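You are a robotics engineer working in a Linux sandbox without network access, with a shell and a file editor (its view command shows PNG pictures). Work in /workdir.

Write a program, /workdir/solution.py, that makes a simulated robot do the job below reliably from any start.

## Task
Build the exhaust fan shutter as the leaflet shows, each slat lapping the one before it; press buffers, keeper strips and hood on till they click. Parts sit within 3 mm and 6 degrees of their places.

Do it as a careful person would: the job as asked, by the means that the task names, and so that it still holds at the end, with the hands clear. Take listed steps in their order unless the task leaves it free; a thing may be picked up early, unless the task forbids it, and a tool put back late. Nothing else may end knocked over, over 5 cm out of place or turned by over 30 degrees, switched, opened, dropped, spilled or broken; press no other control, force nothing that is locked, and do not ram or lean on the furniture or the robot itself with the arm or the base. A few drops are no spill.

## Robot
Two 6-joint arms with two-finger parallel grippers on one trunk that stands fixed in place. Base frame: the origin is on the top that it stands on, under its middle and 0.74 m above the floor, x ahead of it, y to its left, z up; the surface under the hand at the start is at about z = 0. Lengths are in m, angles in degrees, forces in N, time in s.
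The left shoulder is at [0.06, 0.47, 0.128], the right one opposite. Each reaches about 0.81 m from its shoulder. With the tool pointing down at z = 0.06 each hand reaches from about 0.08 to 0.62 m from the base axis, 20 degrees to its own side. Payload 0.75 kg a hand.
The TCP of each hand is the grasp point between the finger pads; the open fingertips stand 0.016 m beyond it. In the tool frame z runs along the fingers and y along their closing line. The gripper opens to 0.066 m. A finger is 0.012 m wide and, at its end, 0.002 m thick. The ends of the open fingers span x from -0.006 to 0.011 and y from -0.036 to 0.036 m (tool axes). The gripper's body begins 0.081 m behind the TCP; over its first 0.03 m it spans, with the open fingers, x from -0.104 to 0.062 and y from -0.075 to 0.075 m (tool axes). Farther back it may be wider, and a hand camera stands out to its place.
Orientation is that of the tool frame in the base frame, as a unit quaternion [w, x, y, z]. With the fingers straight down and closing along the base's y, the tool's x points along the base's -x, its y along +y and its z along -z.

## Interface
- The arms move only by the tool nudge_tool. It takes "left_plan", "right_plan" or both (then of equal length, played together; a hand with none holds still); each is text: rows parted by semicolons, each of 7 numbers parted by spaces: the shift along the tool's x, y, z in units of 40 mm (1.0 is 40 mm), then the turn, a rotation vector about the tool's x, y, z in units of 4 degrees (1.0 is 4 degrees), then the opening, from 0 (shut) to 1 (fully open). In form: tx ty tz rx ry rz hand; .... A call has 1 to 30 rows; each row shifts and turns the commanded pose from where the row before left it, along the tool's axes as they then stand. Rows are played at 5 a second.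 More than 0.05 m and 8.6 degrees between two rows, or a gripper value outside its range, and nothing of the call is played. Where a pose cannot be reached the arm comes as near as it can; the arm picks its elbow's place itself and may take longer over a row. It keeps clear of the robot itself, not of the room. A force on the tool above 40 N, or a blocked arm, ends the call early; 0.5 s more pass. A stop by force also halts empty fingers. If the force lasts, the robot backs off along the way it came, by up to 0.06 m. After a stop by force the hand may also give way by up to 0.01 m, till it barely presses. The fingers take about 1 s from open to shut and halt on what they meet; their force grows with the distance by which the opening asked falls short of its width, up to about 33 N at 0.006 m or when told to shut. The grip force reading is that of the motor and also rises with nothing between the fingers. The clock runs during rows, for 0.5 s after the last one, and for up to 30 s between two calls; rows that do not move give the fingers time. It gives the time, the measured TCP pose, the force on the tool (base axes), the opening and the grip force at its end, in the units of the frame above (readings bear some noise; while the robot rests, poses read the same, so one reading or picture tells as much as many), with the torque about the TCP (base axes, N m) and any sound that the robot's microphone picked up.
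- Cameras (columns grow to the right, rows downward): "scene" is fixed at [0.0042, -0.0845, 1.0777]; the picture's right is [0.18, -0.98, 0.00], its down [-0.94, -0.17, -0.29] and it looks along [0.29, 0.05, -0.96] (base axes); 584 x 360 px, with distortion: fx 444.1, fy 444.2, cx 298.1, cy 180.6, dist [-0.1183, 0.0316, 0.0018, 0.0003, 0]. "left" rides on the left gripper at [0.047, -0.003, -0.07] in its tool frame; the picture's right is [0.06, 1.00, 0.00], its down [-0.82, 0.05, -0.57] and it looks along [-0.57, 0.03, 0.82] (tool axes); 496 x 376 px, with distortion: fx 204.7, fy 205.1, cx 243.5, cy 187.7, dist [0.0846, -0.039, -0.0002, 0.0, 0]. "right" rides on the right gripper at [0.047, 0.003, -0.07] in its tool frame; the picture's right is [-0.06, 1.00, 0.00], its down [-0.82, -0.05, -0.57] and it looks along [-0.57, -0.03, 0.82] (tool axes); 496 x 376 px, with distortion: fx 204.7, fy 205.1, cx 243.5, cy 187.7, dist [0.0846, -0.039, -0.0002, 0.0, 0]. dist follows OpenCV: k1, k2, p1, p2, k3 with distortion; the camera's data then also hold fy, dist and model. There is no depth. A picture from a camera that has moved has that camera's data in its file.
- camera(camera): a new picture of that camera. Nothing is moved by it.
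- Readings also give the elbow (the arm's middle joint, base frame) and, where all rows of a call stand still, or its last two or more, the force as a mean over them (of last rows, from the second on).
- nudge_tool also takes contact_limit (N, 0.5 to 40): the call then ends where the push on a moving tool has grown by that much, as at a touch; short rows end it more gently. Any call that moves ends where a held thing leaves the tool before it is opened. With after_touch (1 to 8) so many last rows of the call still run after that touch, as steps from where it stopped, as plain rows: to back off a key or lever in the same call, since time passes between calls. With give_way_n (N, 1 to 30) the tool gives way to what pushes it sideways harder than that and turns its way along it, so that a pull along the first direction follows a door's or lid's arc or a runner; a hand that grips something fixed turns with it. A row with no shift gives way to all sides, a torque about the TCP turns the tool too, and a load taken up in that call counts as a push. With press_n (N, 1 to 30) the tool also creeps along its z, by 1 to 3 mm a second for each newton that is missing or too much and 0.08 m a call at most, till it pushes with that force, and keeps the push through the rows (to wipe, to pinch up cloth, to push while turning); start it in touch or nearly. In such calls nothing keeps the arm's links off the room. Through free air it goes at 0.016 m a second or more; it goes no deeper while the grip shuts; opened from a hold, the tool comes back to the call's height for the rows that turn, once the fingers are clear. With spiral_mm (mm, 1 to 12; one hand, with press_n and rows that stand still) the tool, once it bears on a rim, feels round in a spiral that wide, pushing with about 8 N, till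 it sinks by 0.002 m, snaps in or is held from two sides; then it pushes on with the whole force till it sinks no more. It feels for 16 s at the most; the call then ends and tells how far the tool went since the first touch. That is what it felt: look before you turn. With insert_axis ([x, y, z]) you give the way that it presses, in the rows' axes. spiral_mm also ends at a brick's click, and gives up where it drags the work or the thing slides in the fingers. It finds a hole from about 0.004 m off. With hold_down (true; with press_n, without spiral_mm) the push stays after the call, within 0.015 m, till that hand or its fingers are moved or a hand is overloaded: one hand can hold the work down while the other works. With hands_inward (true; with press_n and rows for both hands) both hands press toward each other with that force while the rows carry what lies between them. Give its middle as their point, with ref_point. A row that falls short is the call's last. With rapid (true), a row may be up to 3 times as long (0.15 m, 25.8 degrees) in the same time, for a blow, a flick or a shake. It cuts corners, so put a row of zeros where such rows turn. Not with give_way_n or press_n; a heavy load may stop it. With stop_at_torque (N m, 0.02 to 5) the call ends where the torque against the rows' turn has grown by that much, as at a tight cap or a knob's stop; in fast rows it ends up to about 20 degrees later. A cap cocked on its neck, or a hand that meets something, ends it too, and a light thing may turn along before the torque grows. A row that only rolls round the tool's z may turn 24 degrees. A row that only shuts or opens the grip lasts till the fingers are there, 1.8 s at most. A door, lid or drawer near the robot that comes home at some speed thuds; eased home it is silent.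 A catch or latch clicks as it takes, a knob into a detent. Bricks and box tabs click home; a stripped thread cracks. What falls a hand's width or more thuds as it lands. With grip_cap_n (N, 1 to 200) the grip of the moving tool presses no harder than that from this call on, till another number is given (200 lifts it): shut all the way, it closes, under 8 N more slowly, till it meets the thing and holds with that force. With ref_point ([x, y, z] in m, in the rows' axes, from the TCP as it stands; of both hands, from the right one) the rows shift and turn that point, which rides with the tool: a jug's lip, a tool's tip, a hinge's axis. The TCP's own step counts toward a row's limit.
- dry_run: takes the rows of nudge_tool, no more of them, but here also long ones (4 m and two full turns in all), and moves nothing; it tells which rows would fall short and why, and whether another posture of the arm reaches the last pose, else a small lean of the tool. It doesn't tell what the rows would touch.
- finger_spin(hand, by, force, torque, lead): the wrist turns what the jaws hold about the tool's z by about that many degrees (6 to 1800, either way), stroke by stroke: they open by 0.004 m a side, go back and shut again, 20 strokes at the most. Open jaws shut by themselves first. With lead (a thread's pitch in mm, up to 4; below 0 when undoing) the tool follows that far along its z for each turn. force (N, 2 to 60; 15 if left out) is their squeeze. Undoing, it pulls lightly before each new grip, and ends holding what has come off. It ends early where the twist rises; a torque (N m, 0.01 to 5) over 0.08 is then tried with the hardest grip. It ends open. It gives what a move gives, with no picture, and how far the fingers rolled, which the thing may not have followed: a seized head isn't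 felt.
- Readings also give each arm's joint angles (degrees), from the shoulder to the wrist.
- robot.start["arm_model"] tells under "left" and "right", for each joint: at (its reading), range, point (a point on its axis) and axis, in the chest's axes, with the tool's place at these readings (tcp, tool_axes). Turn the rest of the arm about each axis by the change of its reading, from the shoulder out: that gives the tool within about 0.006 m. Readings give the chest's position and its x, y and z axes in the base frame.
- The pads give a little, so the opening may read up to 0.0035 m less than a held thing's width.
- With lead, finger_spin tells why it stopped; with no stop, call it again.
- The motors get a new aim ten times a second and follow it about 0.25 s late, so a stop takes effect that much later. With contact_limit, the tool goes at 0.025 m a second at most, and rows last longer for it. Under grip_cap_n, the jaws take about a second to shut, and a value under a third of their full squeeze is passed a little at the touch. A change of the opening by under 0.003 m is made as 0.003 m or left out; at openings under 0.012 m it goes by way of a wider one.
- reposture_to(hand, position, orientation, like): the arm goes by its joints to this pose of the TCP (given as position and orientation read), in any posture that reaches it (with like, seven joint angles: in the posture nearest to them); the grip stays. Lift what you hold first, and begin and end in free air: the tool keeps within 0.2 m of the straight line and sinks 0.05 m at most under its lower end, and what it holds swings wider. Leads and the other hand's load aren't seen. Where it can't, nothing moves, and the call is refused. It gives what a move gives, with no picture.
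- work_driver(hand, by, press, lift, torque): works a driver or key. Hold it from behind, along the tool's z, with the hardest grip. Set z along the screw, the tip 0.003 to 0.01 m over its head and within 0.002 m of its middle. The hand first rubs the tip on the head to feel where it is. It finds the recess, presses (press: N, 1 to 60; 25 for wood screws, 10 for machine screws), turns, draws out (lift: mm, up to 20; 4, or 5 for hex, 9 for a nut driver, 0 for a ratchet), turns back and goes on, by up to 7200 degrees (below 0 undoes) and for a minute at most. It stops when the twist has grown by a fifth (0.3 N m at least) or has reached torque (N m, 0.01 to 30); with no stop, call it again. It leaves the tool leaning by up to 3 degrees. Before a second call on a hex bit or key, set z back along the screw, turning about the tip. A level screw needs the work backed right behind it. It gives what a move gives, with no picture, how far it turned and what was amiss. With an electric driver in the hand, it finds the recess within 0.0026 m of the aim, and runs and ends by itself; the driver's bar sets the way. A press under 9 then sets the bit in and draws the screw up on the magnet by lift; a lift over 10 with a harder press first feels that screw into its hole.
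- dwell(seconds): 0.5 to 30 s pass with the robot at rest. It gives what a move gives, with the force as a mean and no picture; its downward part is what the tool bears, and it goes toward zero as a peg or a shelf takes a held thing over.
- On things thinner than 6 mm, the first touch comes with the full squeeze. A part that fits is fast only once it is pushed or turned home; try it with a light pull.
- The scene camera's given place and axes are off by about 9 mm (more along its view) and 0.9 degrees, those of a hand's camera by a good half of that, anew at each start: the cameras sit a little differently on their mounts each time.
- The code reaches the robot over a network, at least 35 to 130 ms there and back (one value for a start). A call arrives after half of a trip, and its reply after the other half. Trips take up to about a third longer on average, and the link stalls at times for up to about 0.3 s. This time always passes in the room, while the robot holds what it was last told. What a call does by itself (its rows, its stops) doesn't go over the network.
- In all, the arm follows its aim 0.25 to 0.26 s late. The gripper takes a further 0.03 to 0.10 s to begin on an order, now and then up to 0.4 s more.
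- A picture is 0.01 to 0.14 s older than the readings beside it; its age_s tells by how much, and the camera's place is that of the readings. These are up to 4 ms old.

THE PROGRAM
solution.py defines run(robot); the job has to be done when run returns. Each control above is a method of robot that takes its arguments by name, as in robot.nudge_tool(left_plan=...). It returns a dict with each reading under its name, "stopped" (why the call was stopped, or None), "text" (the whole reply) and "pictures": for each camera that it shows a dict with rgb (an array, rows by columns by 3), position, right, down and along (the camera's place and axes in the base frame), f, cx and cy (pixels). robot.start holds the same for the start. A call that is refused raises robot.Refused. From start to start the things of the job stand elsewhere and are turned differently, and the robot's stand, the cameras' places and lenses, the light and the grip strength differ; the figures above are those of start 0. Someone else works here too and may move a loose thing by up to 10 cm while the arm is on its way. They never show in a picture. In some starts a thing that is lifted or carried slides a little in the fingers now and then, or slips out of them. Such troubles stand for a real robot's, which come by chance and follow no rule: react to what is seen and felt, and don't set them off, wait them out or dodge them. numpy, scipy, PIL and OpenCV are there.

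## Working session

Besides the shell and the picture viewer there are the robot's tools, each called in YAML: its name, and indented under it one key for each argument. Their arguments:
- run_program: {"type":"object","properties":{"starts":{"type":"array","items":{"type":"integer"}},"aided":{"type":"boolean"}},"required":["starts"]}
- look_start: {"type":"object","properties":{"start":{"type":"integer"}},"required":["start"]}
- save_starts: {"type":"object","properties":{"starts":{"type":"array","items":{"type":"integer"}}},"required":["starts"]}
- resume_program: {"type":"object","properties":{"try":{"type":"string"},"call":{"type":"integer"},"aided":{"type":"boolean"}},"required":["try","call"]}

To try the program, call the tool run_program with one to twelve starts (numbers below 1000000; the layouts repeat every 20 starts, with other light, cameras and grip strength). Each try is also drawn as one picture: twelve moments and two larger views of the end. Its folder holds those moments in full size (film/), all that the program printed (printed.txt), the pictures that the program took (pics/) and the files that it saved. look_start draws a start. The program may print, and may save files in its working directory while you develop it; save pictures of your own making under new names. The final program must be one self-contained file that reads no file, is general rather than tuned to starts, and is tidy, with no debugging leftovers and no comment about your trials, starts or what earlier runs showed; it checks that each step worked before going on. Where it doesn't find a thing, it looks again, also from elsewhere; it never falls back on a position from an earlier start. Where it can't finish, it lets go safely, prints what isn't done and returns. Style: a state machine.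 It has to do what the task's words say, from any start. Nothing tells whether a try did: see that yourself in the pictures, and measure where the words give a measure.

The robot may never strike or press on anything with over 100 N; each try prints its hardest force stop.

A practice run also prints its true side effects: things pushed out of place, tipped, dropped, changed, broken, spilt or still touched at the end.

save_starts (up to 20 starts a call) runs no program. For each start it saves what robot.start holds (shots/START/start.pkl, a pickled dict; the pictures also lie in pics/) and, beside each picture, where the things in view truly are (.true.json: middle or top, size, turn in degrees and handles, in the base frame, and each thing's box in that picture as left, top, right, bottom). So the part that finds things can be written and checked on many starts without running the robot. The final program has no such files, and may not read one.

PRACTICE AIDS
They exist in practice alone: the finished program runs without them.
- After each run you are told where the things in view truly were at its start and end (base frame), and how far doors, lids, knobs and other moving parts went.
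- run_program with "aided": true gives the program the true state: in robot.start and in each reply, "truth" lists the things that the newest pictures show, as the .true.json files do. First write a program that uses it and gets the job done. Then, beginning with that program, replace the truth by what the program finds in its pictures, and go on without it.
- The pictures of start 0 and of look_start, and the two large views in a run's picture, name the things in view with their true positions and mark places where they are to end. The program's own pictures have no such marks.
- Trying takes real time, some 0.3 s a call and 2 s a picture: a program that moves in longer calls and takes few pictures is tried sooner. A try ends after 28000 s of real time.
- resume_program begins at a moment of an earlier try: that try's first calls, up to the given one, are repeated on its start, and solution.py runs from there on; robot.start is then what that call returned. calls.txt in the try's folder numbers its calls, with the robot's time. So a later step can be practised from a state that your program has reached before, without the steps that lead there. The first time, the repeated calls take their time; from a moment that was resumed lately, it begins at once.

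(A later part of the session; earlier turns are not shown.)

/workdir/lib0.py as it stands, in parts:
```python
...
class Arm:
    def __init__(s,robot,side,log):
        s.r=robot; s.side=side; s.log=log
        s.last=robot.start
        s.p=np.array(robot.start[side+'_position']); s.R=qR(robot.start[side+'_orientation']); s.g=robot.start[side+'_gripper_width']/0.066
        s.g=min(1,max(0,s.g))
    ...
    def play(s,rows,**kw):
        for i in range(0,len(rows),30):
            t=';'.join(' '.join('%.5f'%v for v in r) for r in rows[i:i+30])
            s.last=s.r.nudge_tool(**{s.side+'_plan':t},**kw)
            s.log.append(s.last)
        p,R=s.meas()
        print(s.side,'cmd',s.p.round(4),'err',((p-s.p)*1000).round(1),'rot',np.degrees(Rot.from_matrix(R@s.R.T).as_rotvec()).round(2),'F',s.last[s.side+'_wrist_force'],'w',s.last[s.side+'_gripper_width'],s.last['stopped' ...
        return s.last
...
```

View /workdir/v/m.png

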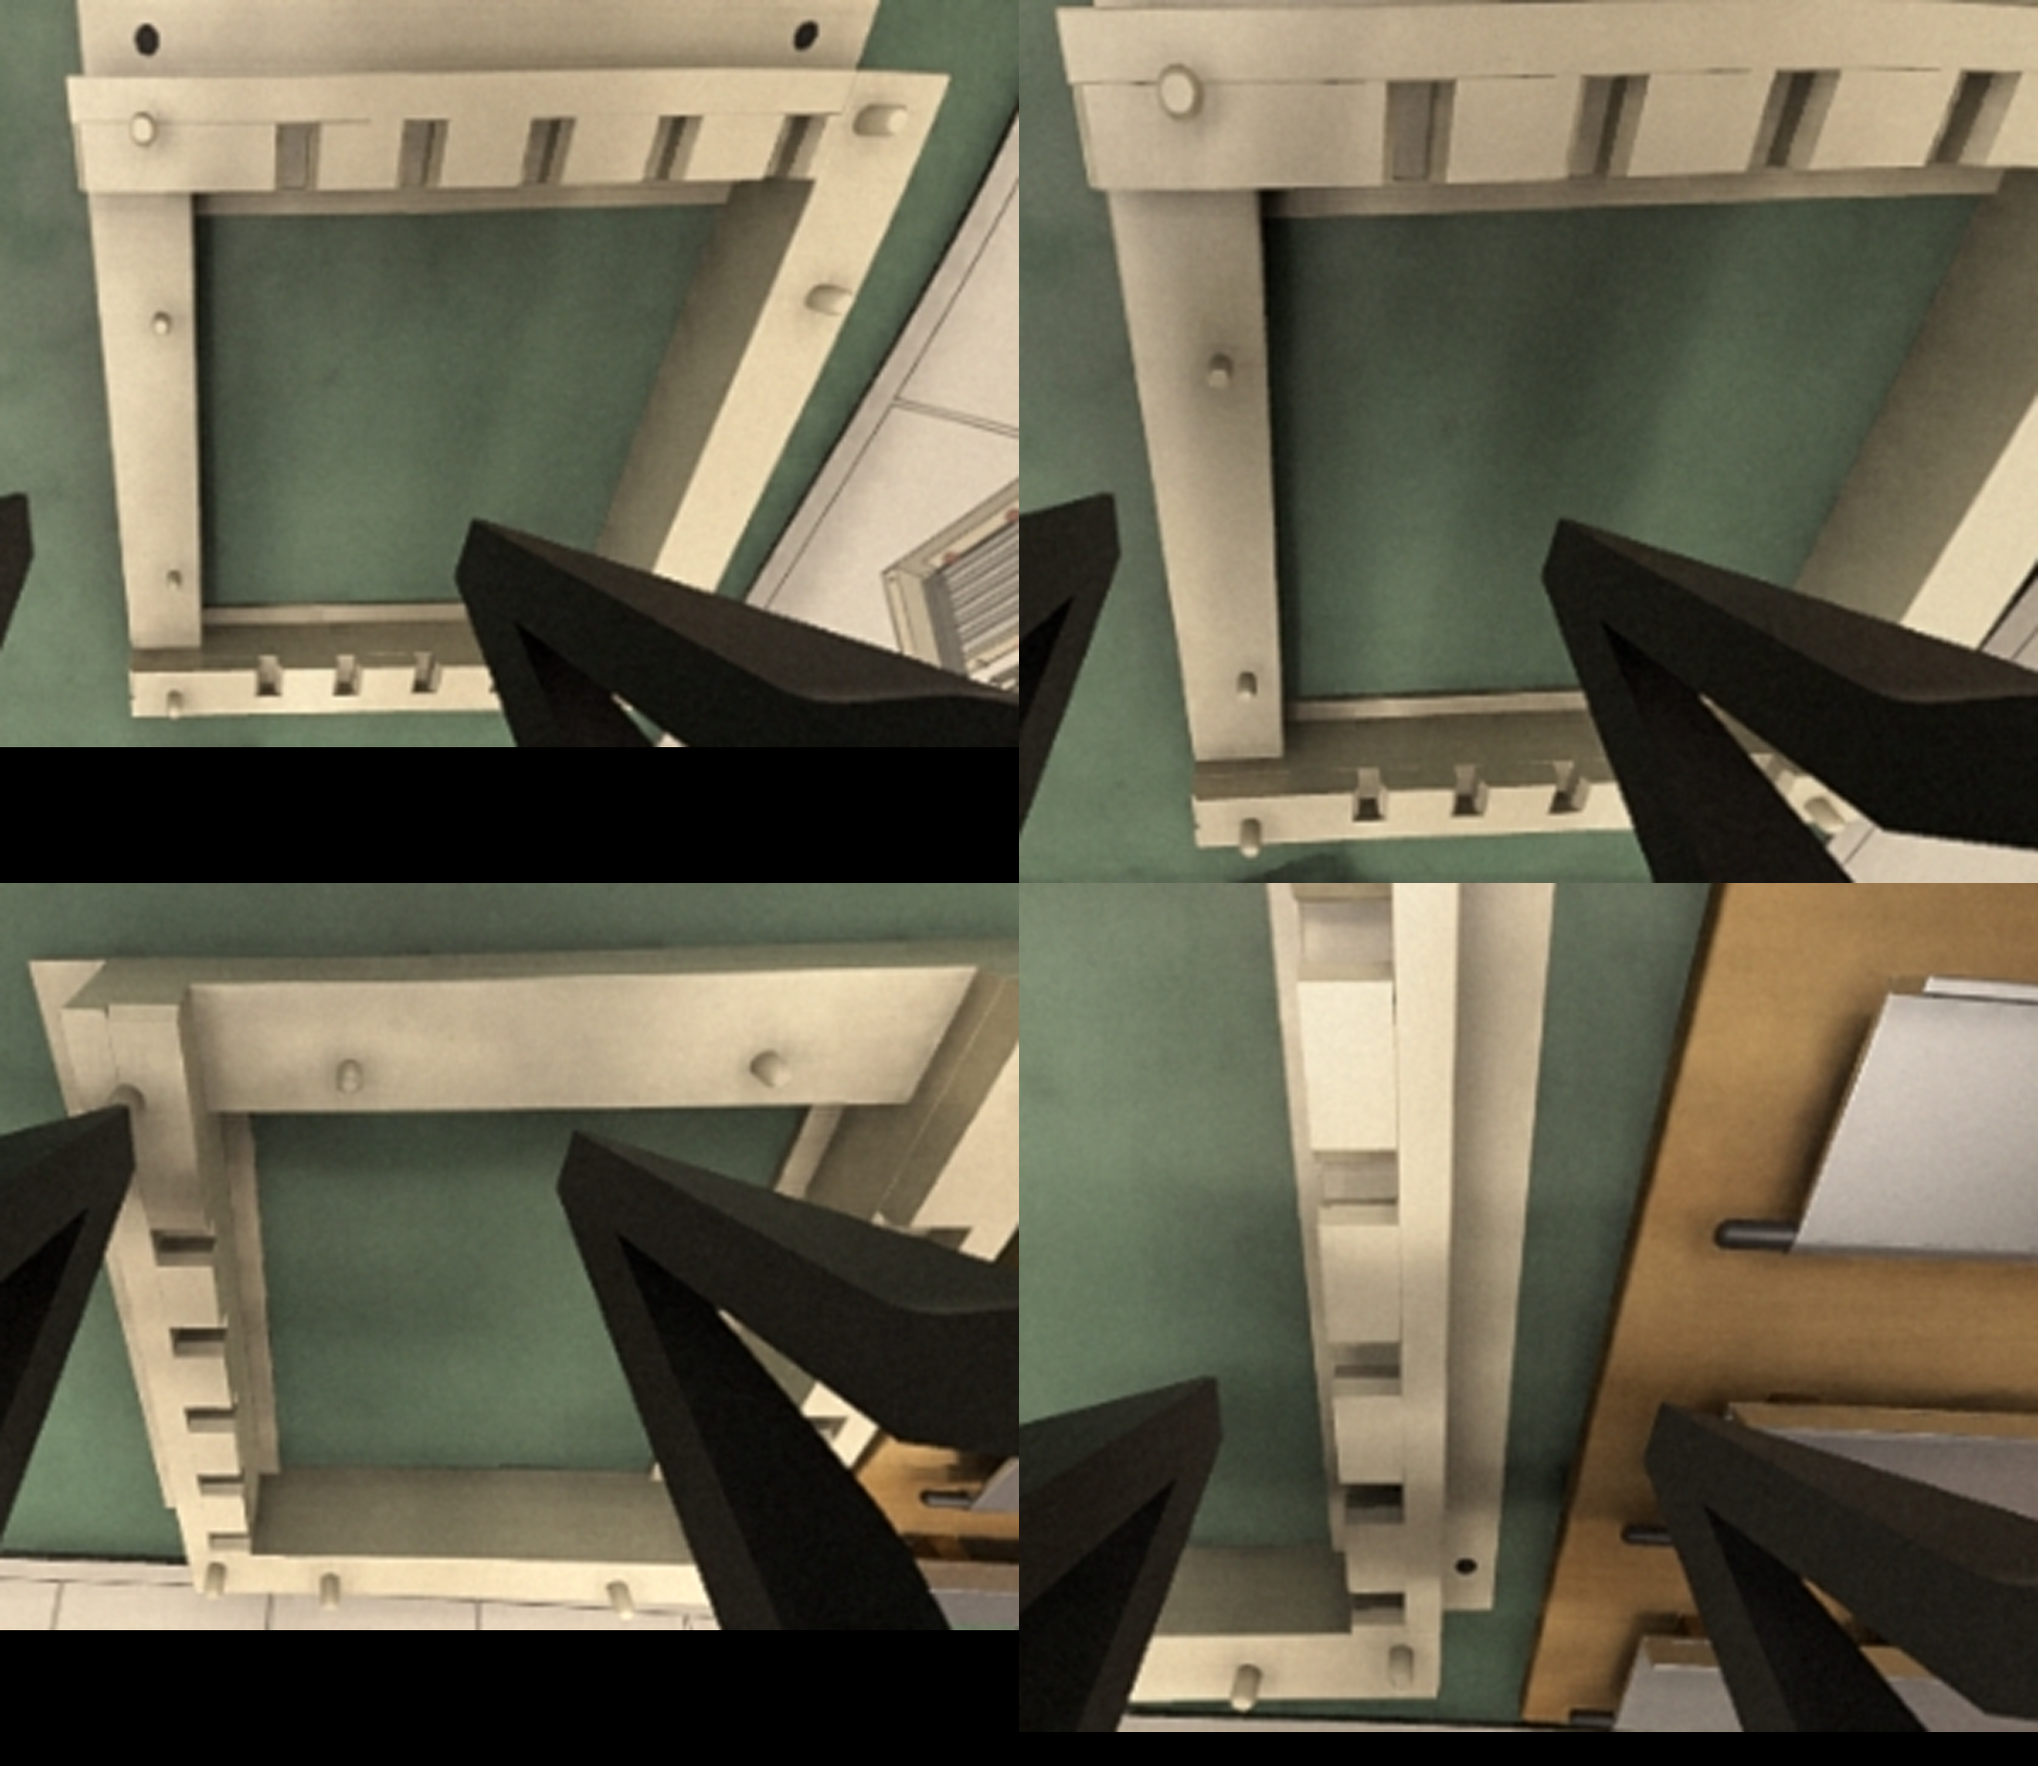

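```bash
cd /workdir; mkdir -p src; cat > src/geom.py <<'E'
import numpy as np
import cv2
from scipy.spatial.transform import Rotation

MM = 0.001
X, Y, Z = np.eye(3)


def unit(v):
    return v / np.linalg.norm(v, axis=-1, keepdims=True)


def rot(vector):
    return Rotation.from_rotvec(vector).as_matrix()


def turn(axis, degrees):
    return rot(np.radians(degrees) * np.asarray(axis, float))


def rotvec(R):
    return Rotation.from_matrix(R).as_rotvec()


def pose(R=None, p=(0, 0, 0)):
    T = np.eye(4)
    if R is not None:
        T[:3, :3] = R
    T[:3, 3] = p
    return T


def inv(T):
    return pose(T[:3, :3].T, -T[:3, :3].T @ T[:3, 3])


def apply(T, points):
    return np.asarray(points) @ T[:3, :3].T + T[:3, 3]


def nudged(T, d):
    """T shifted by d[:3] and turned by d[3:] about its own origin, both in the outer axes."""
    return pose(rot(d[3:]) @ T[:3, :3], T[:3, 3] + d[:3])


def gap(A, B):
    """The six numbers d for which nudged(B, d) is A."""
    return np.r_[A[:3, 3] - B[:3, 3], rotvec(A[:3, :3] @ B[:3, :3].T)]


def skew(v):
    return np.array([[0, -v[2], v[1]], [v[2], 0, -v[0]], [-v[1], v[0], 0]])
E
cat > /workdir/vis0.py <<'E'
from src.geom import *
import json,glob,pickle
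def prism(axis,lo,hi,profile,mat='a',smooth=False):
    """profile: convex polygon in the other two axes (cyclic order), mm"""
    pr=np.array(profile,float); n=len(pr)
    V=np.zeros((2*n,3)); a,b=(axis+1)%3,(axis+2)%3
    V[:,a]=np.tile(pr[:,0],2); V[:,b]=np.tile(pr[:,1],2); V[:n,axis]=lo; V[n:,axis]=hi
    V*=MM; c=V.mean(0)
    N=[];D=[]
    for i in range(n):
        nn=unit(np.cross(V[(i+1)%n]-V[i],np.eye(3)[axis]))
        if nn@(V[i]-c)<0: nn=-nn
        N.append(nn);D.append(nn@V[i])
    e=np.eye(3)[axis]*np.sign(hi-lo)
    N+=[-e,e];D+=[-e@V[0],e@V[n]]
    E=[(i,(i+1)%n,i,n) for i in range(n)]+[(n+i,n+(i+1)%n,i,n+1) for i in range(n)]+[(i,n+i,i,(i-1)%n) for i in range(n)]
    return dict(V=V,N=np.array(N),D=np.array(D),E=np.array(E),mat=mat)
def box(x0,x1,y0,y1,z0,z1,mat='a'): return prism(2,z0,z1,[(x0,y0),(x1,y0),(x1,y1),(x0,y1)],mat)
def cyl(axis,lo,hi,a,b,r,mat='a',n=12):
    t=np.arange(n)*2*np.pi/n; r=r*(1+1/np.cos(np.pi/n))/2
    return prism(axis,lo,hi,np.c_[a+r*np.cos(t),b+r*np.sin(t)],mat)
class Shape:
    def __init__(s,solids):
        K=max(len(o['N']) for o in solids)
        s.N=np.array([np.resize(o['N'],(K,3)) for o in solids]); s.D=np.array([np.resize(o['D'],K) for o in solids])
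        s.mat=np.array([o['mat'] for o in solids]+['-'])
        s.A=np.vstack([o['V'][o['E'][:,0]] for o in solids]); s.B=np.vstack([o['V'][o['E'][:,1]] for o in solids])
        s.n1=np.vstack([o['N'][o['E'][:,2]] for o in solids]); s.n2=np.vstack([o['N'][o['E'][:,3]] for o in solids])
        s.c=np.array([o['V'].mean(0) for o in solids]); s.lo=np.array([o['V'].min(0) for o in solids]); s.hi=np.array([o['V'].max(0) for o in solids])
        s.own=np.concatenate([[i]*len(o['E']) for i,o in enumerate(solids)])
    def cast(s,o,d,shrink=0.):
        with np.errstate(all='ignore'):
            a=(s.lo-o)[None]/d[:,None]; b=(s.hi-o)[None]/d[:,None]
            ri,si=np.nonzero(np.minimum(a,b).max(2)<=np.maximum(a,b).min(2))
            den=np.einsum('nkj,nj->nk',s.N[si],d[ri]); t=(s.D-shrink-s.N@o)[si]/den
        tin=np.where(den<0,t,-np.inf); face=tin.argmax(1); tin=tin.max(1); tout=np.where(den>=0,t,np.inf).min(1)
        k=np.nonzero((tin<tout)&(tin>0))[0]; k=k[np.argsort(-tin[k])]
        T=np.full(len(d),np.inf);S=np.full(len(d),-1);Nn=np.zeros((len(d),3))
        T[ri[k]]=tin[k];S[ri[k]]=si[k];Nn[ri[k]]=s.N[si[k],face[k]]
        return T,S,Nn
    def samples(s,view,T,step=5.):
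        C=inv(T)@view.T; o=C[:3,3]
        f1=np.einsum('ij,ij->i',s.n1,o-s.A)>0; f2=np.einsum('ij,ij->i',s.n2,o-s.A)>0
        sharp=np.einsum('ij,ij->i',s.n1,s.n2)<0.85
        e=np.nonzero((f1!=f2)|(f1&f2&sharp))[0]
        mid=(s.A[e]+s.B[e])/2; dist=np.linalg.norm(mid-o,axis=1)
        ln=np.linalg.norm(np.cross(s.B[e]-s.A[e],(mid-o)/dist[:,None]),axis=1)/dist*view.f*1.2
        n=np.floor(ln/step+(e*0.618)%1).astype(int)
        e=np.repeat(e,n); fr=(np.arange(len(e))-np.repeat(np.cumsum(n)-n,n)+0.5)/np.repeat(n,n)
        P=s.A[e]+(s.B[e]-s.A[e])*fr[:,None]
        uv,ok=view.project(apply(T,P)); ok&=view.usable(uv)
        e,fr,P,uv=e[ok],fr[ok],P[ok],uv[ok]
        d=P-o; side=unit(np.cross(d,s.B[e]-s.A[e]))*np.linalg.norm(d,axis=1)[:,None]*0.7/view.f
        t0,_,_=s.cast(o,d,5e-5); t1,s1,n1=s.cast(o,d-side); t2,s2,n2=s.cast(o,d+side)
        h1=o+(d-side)*np.minimum(t1,9)[:,None]; h2=o+(d+side)*np.minimum(t2,9)[:,None]
        crease=np.einsum('ij,ij->i',n1,n2)<0.85
        stepd=np.abs(np.einsum('ij,ij->i',h1-h2,n1))>1.2*MM
        ok=(t0>0.998)&(crease|stepd|(s.mat[s1]!=s.mat[s2]))&((s1==s.own[e])|(s2==s.own[e]))
        e,fr,P,uv,side=e[ok],fr[ok],P[ok],uv[ok],side[ok]
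        tan=unit(view.project(apply(T,P+unit(s.B[e]-s.A[e])*1e-4))[0]-uv); nrm=np.c_[-tan[:,1],tan[:,0]]
        nrm*=np.sign(np.einsum('ij,ij->i',view.project(apply(T,P+side))[0]-uv,nrm))[:,None]
        return dict(e=e,fr=fr,P=P,uv=uv,n=nrm,m1=s.mat[s1[ok]],m2=s.mat[s2[ok]],n1=n1[ok]@T[:3,:3].T,n2=n2[ok]@T[:3,:3].T)
class View:
    def __init__(s,pic):
        s.rgb=pic['rgb']; s.f=pic['f']; s.K=np.array([pic['f'],pic['fy']]); s.c=np.array([pic['cx'],pic['cy']]); s.dist=np.array(pic['dist'],float)
        s.T=pose(Rotation.from_matrix(np.c_[pic['right'],pic['down'],pic['along']]).as_matrix(),pic['position']); s.T0=s.T.copy()
        s.img=cv2.GaussianBlur(np.log(s.rgb.astype(np.float32)+40),(0,0),0.6)
        s.lin=cv2.GaussianBlur(s.rgb.astype(np.float32),(0,0),0.6)
        dark=(cv2.GaussianBlur(s.rgb,(0,0),1).max(2)<62).astype(np.uint8); dark[:130]=0
        dark=cv2.morphologyEx(dark,cv2.MORPH_OPEN,np.ones((5,5)))
        s.free=cv2.dilate(dark,np.ones((11,11)))==0
    def pc(s,Q):
        z=np.maximum(Q[:,2],1e-4); x=Q[:,:2]/z[:,None]; r2=(x*x).sum(1); k1,k2,p1,p2,k3=s.dist
        ok=(Q[:,2]>0.01)&(r2<2.7); r2=np.minimum(r2,3)
        xd=x*(1+r2*(k1+r2*(k2+r2*k3)))[:,None]+np.c_[2*p1*x[:,0]*x[:,1]+p2*(r2+2*x[:,0]**2),p1*(r2+2*x[:,1]**2)+2*p2*x[:,0]*x[:,1]]
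        return xd*s.K+s.c,ok
    def project(s,P): return s.pc(apply(inv(s.T),P))
    def rays(s,uv):
        K=np.array([[s.K[0],0,s.c[0]],[0,s.K[1],s.c[1]],[0,0,1]])
        x=cv2.undistortPointsIter(np.asarray(uv,float).reshape(-1,1,2),K,s.dist,None,None,(3,40,1e-9))[:,0]
        return np.c_[x,np.ones(len(x))]@s.T[:3,:3].T
    def usable(s,uv):
        h,w=s.free.shape; i=np.round(np.clip(uv,-1e4,1e4)).astype(int)
        ok=(i[:,0]>3)&(i[:,0]<w-4)&(i[:,1]>3)&(i[:,1]<h-4)
        return ok&s.free[np.clip(i[:,1],0,h-1),np.clip(i[:,0],0,w-1)]
    def profile(s,S,R,img=None):
        off=np.arange(-R-1,R+1.01,0.5); tan=np.c_[-S['n'][:,1],S['n'][:,0]]; acc=0
        for k in (-1.2,0,1.2):
            g=(S['uv']+k*tan)[:,None]+S['n'][:,None]*off[None,:,None]
            acc=acc+cv2.remap(s.lin if img is None else img,g[...,0].astype(np.float32),g[...,1].astype(np.float32),cv2.INTER_CUBIC,borderMode=cv2.BORDER_REPLICATE)/3
        return off,acc
    def peaks(s,S,R):
        off,p=s.profile(S,R)
        g=np.linalg.norm(p[:,2:]-p[:,:-2],axis=2); lev=p[:,1:-1].mean(2)+40; off=off[1:-1]
        a,b,c=g[:,:-2],g[:,1:-1],g[:,2:]
        pk=(b>a)&(b>=c)
        pos=off[1:-1]+0.25*(a-c)/np.minimum(a-2*b+c,-1e-6)*pk
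        st=b/lev[:,1:-1]
        return pos,pk*np.clip((st-0.02)/0.08,0,1)
    def jac(s,T,P,n):
        W=apply(T,P); uv=s.project(W)[0]
        G=np.stack([np.einsum('ij,ij->i',s.project(W+1e-5*a)[0]-uv,n)/1e-5 for a in np.eye(3)],1)
        return np.c_[G,np.cross(W-T[:3,3],G)]
def soft(pos,w,r,sig):
    l=w*np.exp(-0.5*((pos-r[:,None])/sig)**2); t=l.sum(1)
    return (l*pos).sum(1)/(t+1e-9),t/(t+0.15)
def fit(view,shape,T,sig=(0.01,)*3+(0.05,)*3,Rs=(25,8,4),search=4000,rng=np.random.default_rng(0)):
    T0=T.copy(); sig=np.array(sig); Pi=np.diag(1/sig**2)
    for it,R in enumerate(Rs):
        S=shape.samples(view,T)
        if len(S['P'])<10: return T,0,S
        pos,w=view.peaks(S,R); J=view.jac(T,S['P'],S['n']); d=np.zeros(6); d0=gap(T,T0)
        starts=[d]
        if R>10 and search:
            grid=np.arange(-R,R+1); tab=np.log(0.15+(w[:,:,None]*np.exp(-0.5*((pos[:,:,None]-grid)/3.)**2)).max(1)); tab[:,[0,-1]]=np.log(0.25)
            D=rng.normal(size=(search,6))*sig*rng.uniform(0.3,1.2,(search,1))
            sc=tab[np.arange(len(J)),np.clip(np.round(D@J.T)+R,0,2*R).astype(int)].sum(1)
            starts+=list(D[np.argsort(-sc)[:12]])
        best=None
        for d in starts:
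            for sg in ((4,3,3,2,2,1.5,1.5,1) if R>10 else (2,1.5,1,1,0.8,0.8)):
                m,q=soft(pos,w,J@d,sg); q=q/(sg*sg*2)
                d=np.linalg.solve((J.T*q)@J+Pi,(J.T*q)@m-Pi@d0)
            sc=soft(pos,w,J@d,1.)[1].mean()
            if best is None or sc>best[0]: best=(sc,d)
        T=nudged(T,best[1])
    return T,best[0],S
def draw(view,items,sc=2):
    im=cv2.resize(view.rgb,None,fx=sc,fy=sc,interpolation=cv2.INTER_CUBIC)
    for shape,T in items:
        for u,v in shape.samples(view,T,1.5)['uv']:
            cv2.circle(im,(int(round(((u+.5)*sc-.5)*8)),int(round(((v+.5)*sc-.5)*8))),5,(255,0,0),-1,cv2.LINE_AA,3)
    return im
def sheet(ims,cols,path):
    ims=list(ims)
    while len(ims)%cols: ims.append(ims[0]*0)
    cv2.imwrite(path,np.vstack([np.hstack(ims[i:i+cols]) for i in range(0,len(ims),cols)])[:,:,::-1])
def load(run):
    log=pickle.load(open(run+'/log.pkl','rb')); out=[]; last=None
    for r in log:
        if 'left_position' in r: last=r
        for c,p in r.get('pictures',{}).items():
            if c!='scene':
                v=View(p); v.side=c; v.read=last; v.truth=r.get('truth'); out.append(v)
    return out
def bundle(views,Ts,make,th,free,iters=6,prior=2.0):
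    th=dict(th); th0=dict(th)
    for it in range(iters):
        sh=make(th); pert=[make({**th,k:th[k]+0.01}) for k in free]
        H=np.eye(len(free))/prior**2; g=np.array([th0[k]-th[k] for k in free])/prior**2; keep=[];res=[]
        for i,v in enumerate(views):
            S=sh.samples(v,Ts[i],2.5)
            if len(S['P'])<10: keep.append(None); continue
            pos,w=v.peaks(S,5); J=v.jac(Ts[i],S['P'],S['n']); e,fr=S['e'],S['fr'][:,None]
            Jt=np.stack([np.einsum('ij,ij->i',J[:,:3],(p.A[e]*(1-fr)+p.B[e]*fr-S['P'])@Ts[i][:3,:3].T)/0.01 for p in pert],1)
            sg=max(0.7,2-it*0.3)
            m,q=soft(pos,w,np.zeros(len(J)),sg); res.append(np.c_[m,q])
            A=(J.T*q)@J+np.diag([1e4]*3+[400]*3); B=(J.T*q)@Jt; a=(J.T*q)@m
            H+=(Jt.T*q)@Jt-B.T@np.linalg.solve(A,B); g+=(Jt.T*q)@m-B.T@np.linalg.solve(A,a); keep.append((A,B,a))
        d=np.linalg.solve(H,g)
        for k,x in zip(free,d): th[k]+=x
        for i,k in enumerate(keep):
            if k: Ts[i]=nudged(Ts[i],np.linalg.solve(k[0],k[2]-k[1]@d))
    res=np.vstack(res); sd=np.sqrt(np.diag(np.linalg.inv(H)))
    print('rms',np.sqrt((res[:,0]**2*res[:,1]).sum()/res[:,1].sum()),'inl',res[:,1].mean())
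    print(' '.join('%s=%.2f(%.2f)'%(k,th[k],s) for k,s in zip(free,sd)))
    return th
E
cat > cal_frame.py <<'E'
from vis0 import *
F0=dict(xi=70.5,xo=92,xf=106,zf=3,yo=96,yis=72,yih=72,H=35,Hs=22,xl=65,zl=4,xp=83,p0=-46,pitch=27.5,wt=4.8,wb=2.8,zc=32,zp=26,kx=81.5,ky=79,kr=3,kz=43,hx=45,hy=83,hr=3,hz=43,bx=40,by=-79,br=2,bz=28,ox=99,oy=80,orr=2.6)
def frame(t):
    g=type('o',(),t); S=[box(-g.xi,g.xi,-g.yo,-g.yis,0,g.Hs),box(-g.xi,g.xi,g.yih,g.yo,0,g.H)]
    for s in (-1,1):
        S+=[box(s*g.xp,s*g.xo,-g.yo,g.yo,0,g.H),box(s*g.xo,s*g.xf,-g.yo,g.yo,0,g.zf),box(s*g.xi,s*g.xp,-g.yo,g.yo,0,g.zp),box(s*g.xl,s*g.xi,-g.yis,g.yih,0,g.zl)]
        ys=[g.p0+i*g.pitch for i in range(5)]
        for a,b in zip([None]+ys,ys+[None]):
            pr=[(-g.yo,g.H),(-g.yo,g.zp)] if a is None else [(a+g.wt,g.H),(a+g.wb,g.zc),(a+g.wb,g.zp)]
            pr+=[(g.yo,g.zp),(g.yo,g.H)] if b is None else [(b-g.wb,g.zp),(b-g.wb,g.zc),(b-g.wt,g.H)]
            S.append(prism(0,s*g.xi,s*g.xp,pr))
        S+=[cyl(2,g.H,g.kz,s*g.kx,y,g.kr) for y in (-g.ky,g.ky)]+[cyl(2,g.H,g.hz,s*g.hx,g.hy,g.hr),cyl(2,g.Hs,g.bz,s*g.bx,g.by,g.br)]
        S+=[cyl(2,g.zf,g.zf+0.1,s*g.ox,y,g.orr,'k') for y in (-g.oy,g.oy)]
    return Shape(S)
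if __name__=='__main__':
    V=load('runs/005_start7')[2:12]; Ts=[pose(turn(Z,-101),(0.285,0.072,0)) for v in V]
    V2=load('runs/004_start0')[14:]; Ts+=[pose(turn(Z,-86),(0.401,0.094,0)) for v in V2]; V+=V2
    sh=frame(F0); import time
    for i,v in enumerate(V):
        t=time.time(); T,q,S=fit(v,sh,Ts[i],(0.008,)*3+(0.04,)*3); print(i,round(q,2),len(S['P']),(gap(T,Ts[i])*[1e3,1e3,1e3,57.3,57.3,57.3]).round(1),round(time.time()-t,2)); Ts[i]=T
    pickle.dump(Ts,open('fT.pkl','wb'))
    sheet([draw(V[i],[(sh,Ts[i])],1.3) for i in (0,1,2,3,6,8,18,19,23)],3,'v/m.png')
E
python3 cal_frame.py
```

```text
0 0.81 531 [-10.4 -16.9  -2.7  -4.    1.1   1.2] 0.12
1 0.8 581 [-12.9 -14.4  -3.7  -4.3   1.5   1.2] 0.14
2 0.77 618 [-12.3 -11.5  -3.1  -3.2   3.1   1.2] 0.12
3 0.8 672 [-10.3 -11.    1.1  -2.2   1.5   1.8] 0.15
4 0.8 591 [-6.4 -9.  -2.6 -2.7  1.5  1.6] 0.12
5 0.81 656 [ -5.7 -10.6  -2.2  -1.5   1.6   1. ] 0.14
6 0.76 615 [-7.2 -9.5  1.  -0.5  0.9  1.3] 0.13
7 0.76 631 [-11.7 -12.8  -1.4  -2.8   1.4   2. ] 0.12
8 0.77 612 [ -8.3 -14.1  -4.4  -5.5   1.4   0.9] 0.13
9 0.74 651 [ -5.  -13.9  -3.2  -4.7   0.6   0.8] 0.15
10 0.78 452 [  4.3  11.6 -13.   -0.1   1.4   0.2] 0.1
11 0.79 554 [  7.1  13.2 -11.8   1.2   0.7   0.2] 0.12
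12 0.62 533 [ 4.4  7.4 -6.5  0.6  3.3 -0. ] 0.11
13 0.63 492 [ 3.9  9.1 -7.7 -1.1  3.3  0.2] 0.1
14 0.62 352 [ 3.1 10.1 -7.4  3.  -2.1 -0.2] 0.09
15 0.81 315 [  7.1  12.9 -17.8   1.3   1.1   0.4] 0.06
16 0.8 413 [  8.9  14.1 -17.4   1.2   0.2  -0. ] 0.08
17 0.82 366 [  7.7  14.6 -14.2   1.2   0.6   0.2] 0.08
18 0.78 536 [  3.8   3.7 -15.1   2.6   1.5   0.1] 0.12
19 0.79 506 [  5.6   3.2 -14.2   1.6   1.2   0.2] 0.11
20 0.81 167 [ 6.1  8.2 -9.6  3.4 -0.2  1. ] 0.03
21 0.79 282 [  6.9   5.3 -10.3   3.1   2.6  -0.6] 0.06
22 0.77 384 [  7.9   2.7 -11.4   1.    3.9  -0.9] 0.08
23 0.79 346 [ -5.5  13.9 -13.5   1.5   2.9   0.9] 0.07
24 0.76 255 [ -3.1  12.3 -12.8   0.8   0.9   0.6] 0.05
25 0.74 257 [-4.4 11.3 -9.3  1.7 -0.7 -0.2] 0.06
26 0.67 463 [ -1.8   9.9 -10.7   0.9   3.    0.5] 0.11
27 0.73 514 [ -3.4   9.5 -11.    0.4   0.5   0.1] 0.12
```

View /workdir/v/m.png

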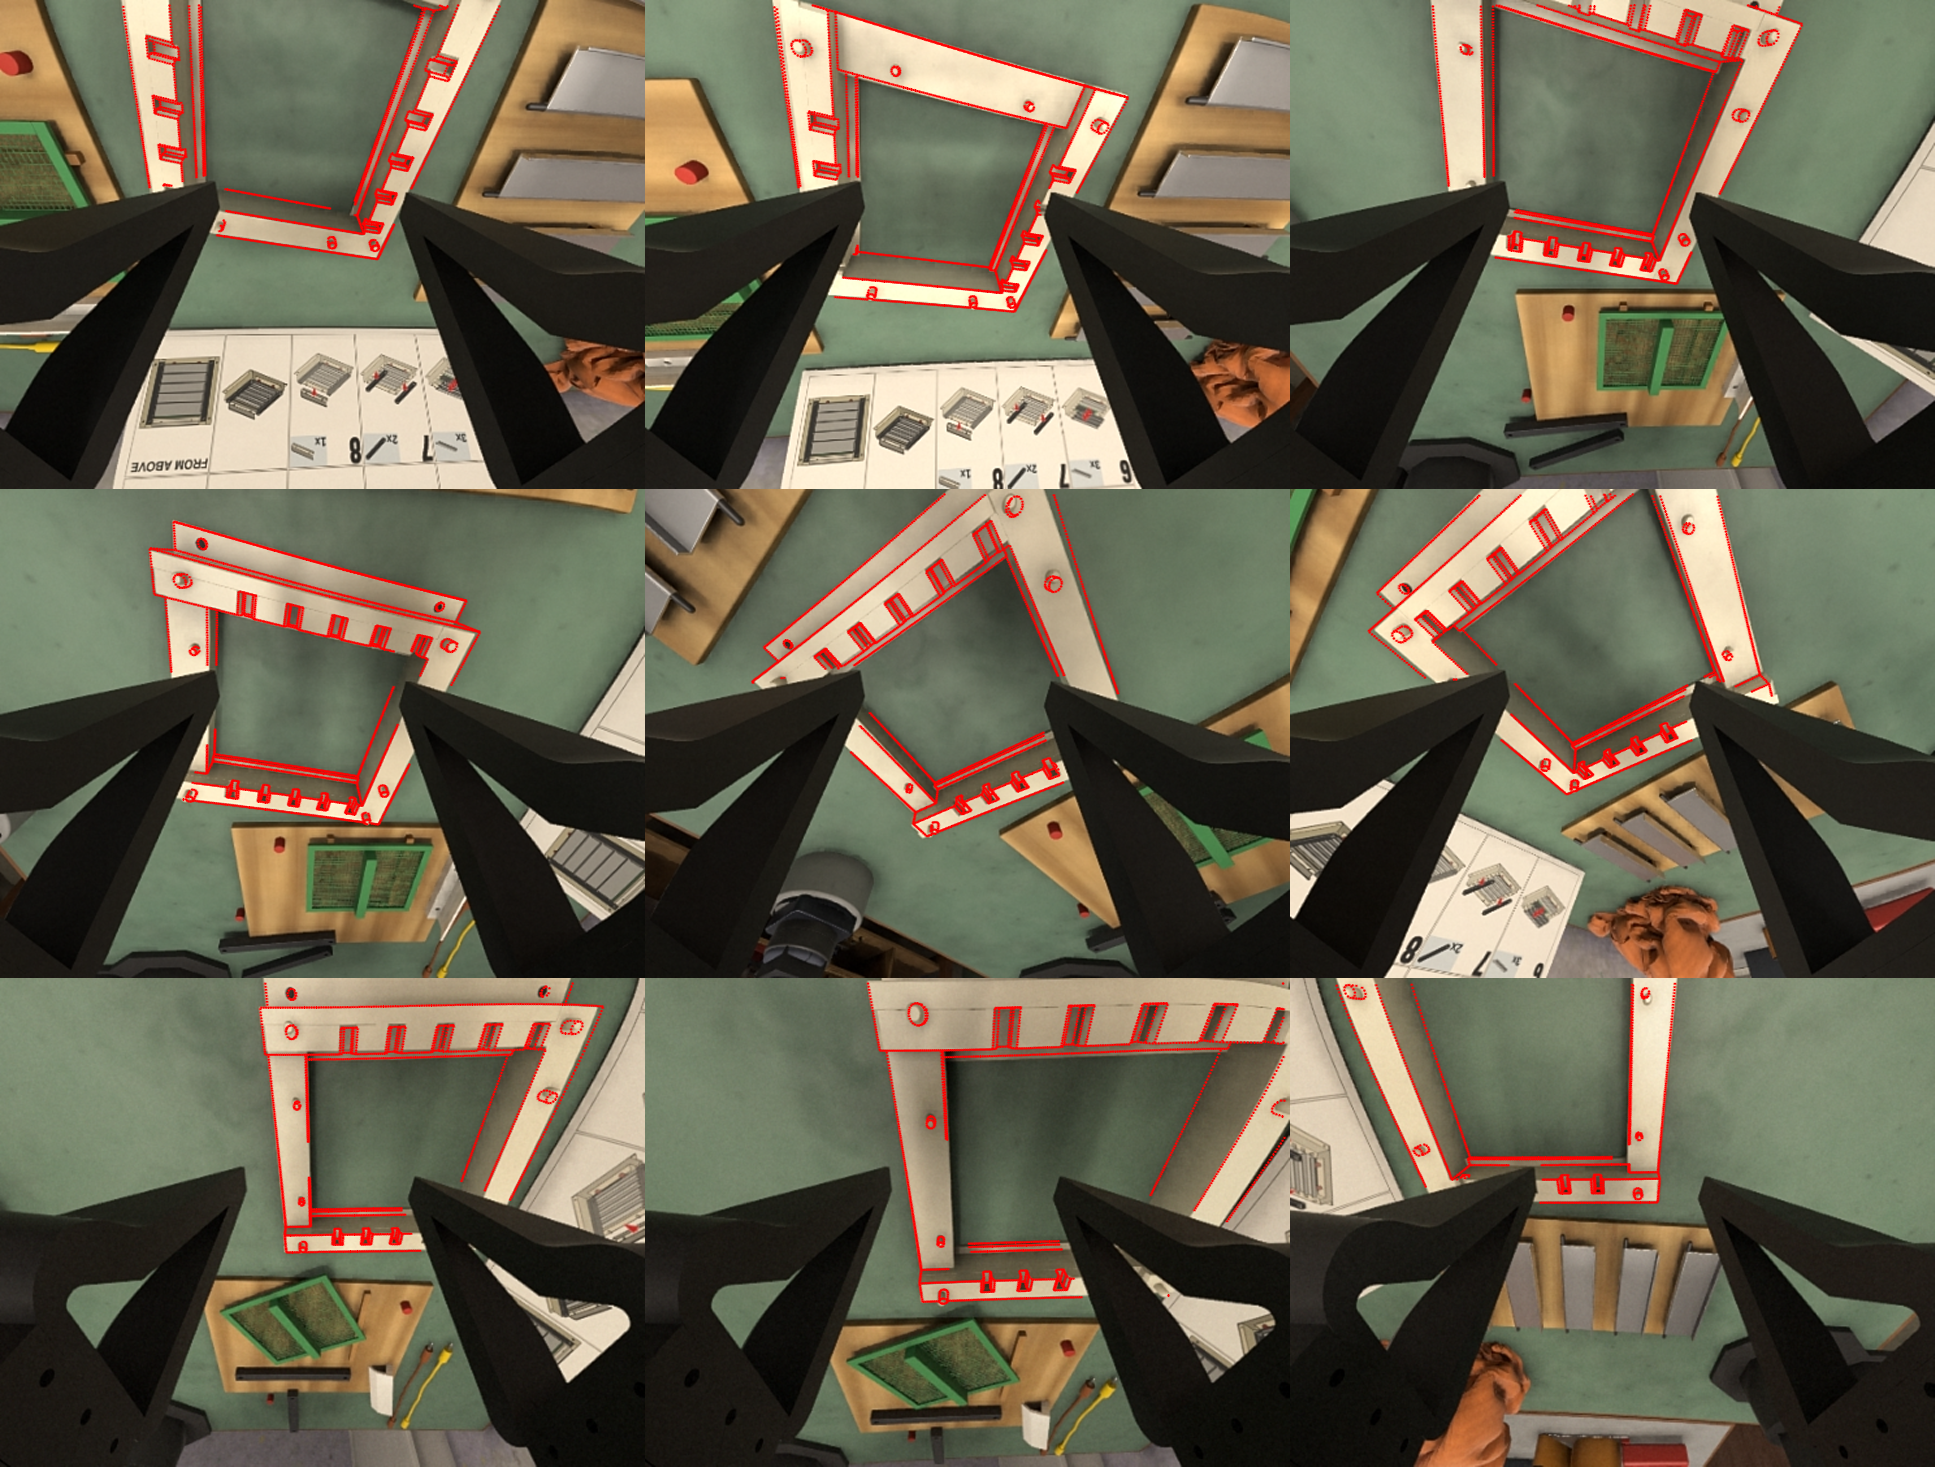

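```bash
cd /workdir; cat > cal_frame2.py <<'E'
from cal_frame import *
V=load('runs/005_start7')[2:12]+load('runs/004_start0')[14:]; Ts=pickle.load(open('fT.pkl','rb'))
free=[k for k in F0 if k not in('yo',)]
th=bundle(V,Ts,frame,F0,free,8); th=bundle(V,Ts,frame,th,free,8)
pickle.dump((Ts,th),open('fT2.pkl','wb'))
sh=frame(th)
sheet([draw(V[i],[(sh,Ts[i])],3)[:750,x:x+1000] for i,x in ((18,450),(19,450),(12,400),(3,200))],2,'v/m.png')
E
python3 cal_frame2.py
```

```text
rms 0.3673520111187161 inl 0.7877141444921807
xi=70.23(0.03) xo=90.15(0.03) xf=106.15(0.05) zf=1.32(0.13) yis=70.29(0.03) yih=74.10(0.04) H=32.21(0.05) Hs=17.10(0.08) xl=63.53(0.03) zl=1.48(0.06) xp=82.45(0.04) p0=-46.00(0.04) pitch=28.06(0.01) wt=4.85(0.02) wb=3.07(0.03) zc=27.87(0.17) zp=23.75(0.08) kx=81.07(0.05) ky=80.16(0.05) kr=2.61(0.03) kz=41.84(0.12) hx=45.04(0.06) hy=85.98(0.09) hr=2.54(0.04) hz=41.67(0.15) bx=40.14(0.06) by=-78.91(0.07) br=1.63(0.04) bz=24.18(0.20) ox=98.35(0.11) oy=80.08(0.12) orr=2.72(0.08)
rms 0.3465715933684154 inl 0.7956311754713427
xi=70.23(0.03) xo=90.14(0.03) xf=106.21(0.05) zf=1.20(0.13) yis=70.28(0.03) yih=74.07(0.04) H=32.03(0.05) Hs=16.90(0.08) xl=63.51(0.03) zl=1.22(0.06) xp=82.45(0.04) p0=-46.00(0.04) pitch=28.06(0.01) wt=4.87(0.02) wb=3.12(0.03) zc=26.87(0.20) zp=23.45(0.08) kx=81.00(0.05) ky=80.19(0.05) kr=2.57(0.03) kz=41.71(0.12) hx=45.23(0.06) hy=86.27(0.09) hr=2.73(0.04) hz=41.41(0.14) bx=40.04(0.06) by=-79.20(0.06) br=1.83(0.04) bz=24.10(0.18) ox=98.36(0.11) oy=80.08(0.12) orr=2.72(0.08)
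```

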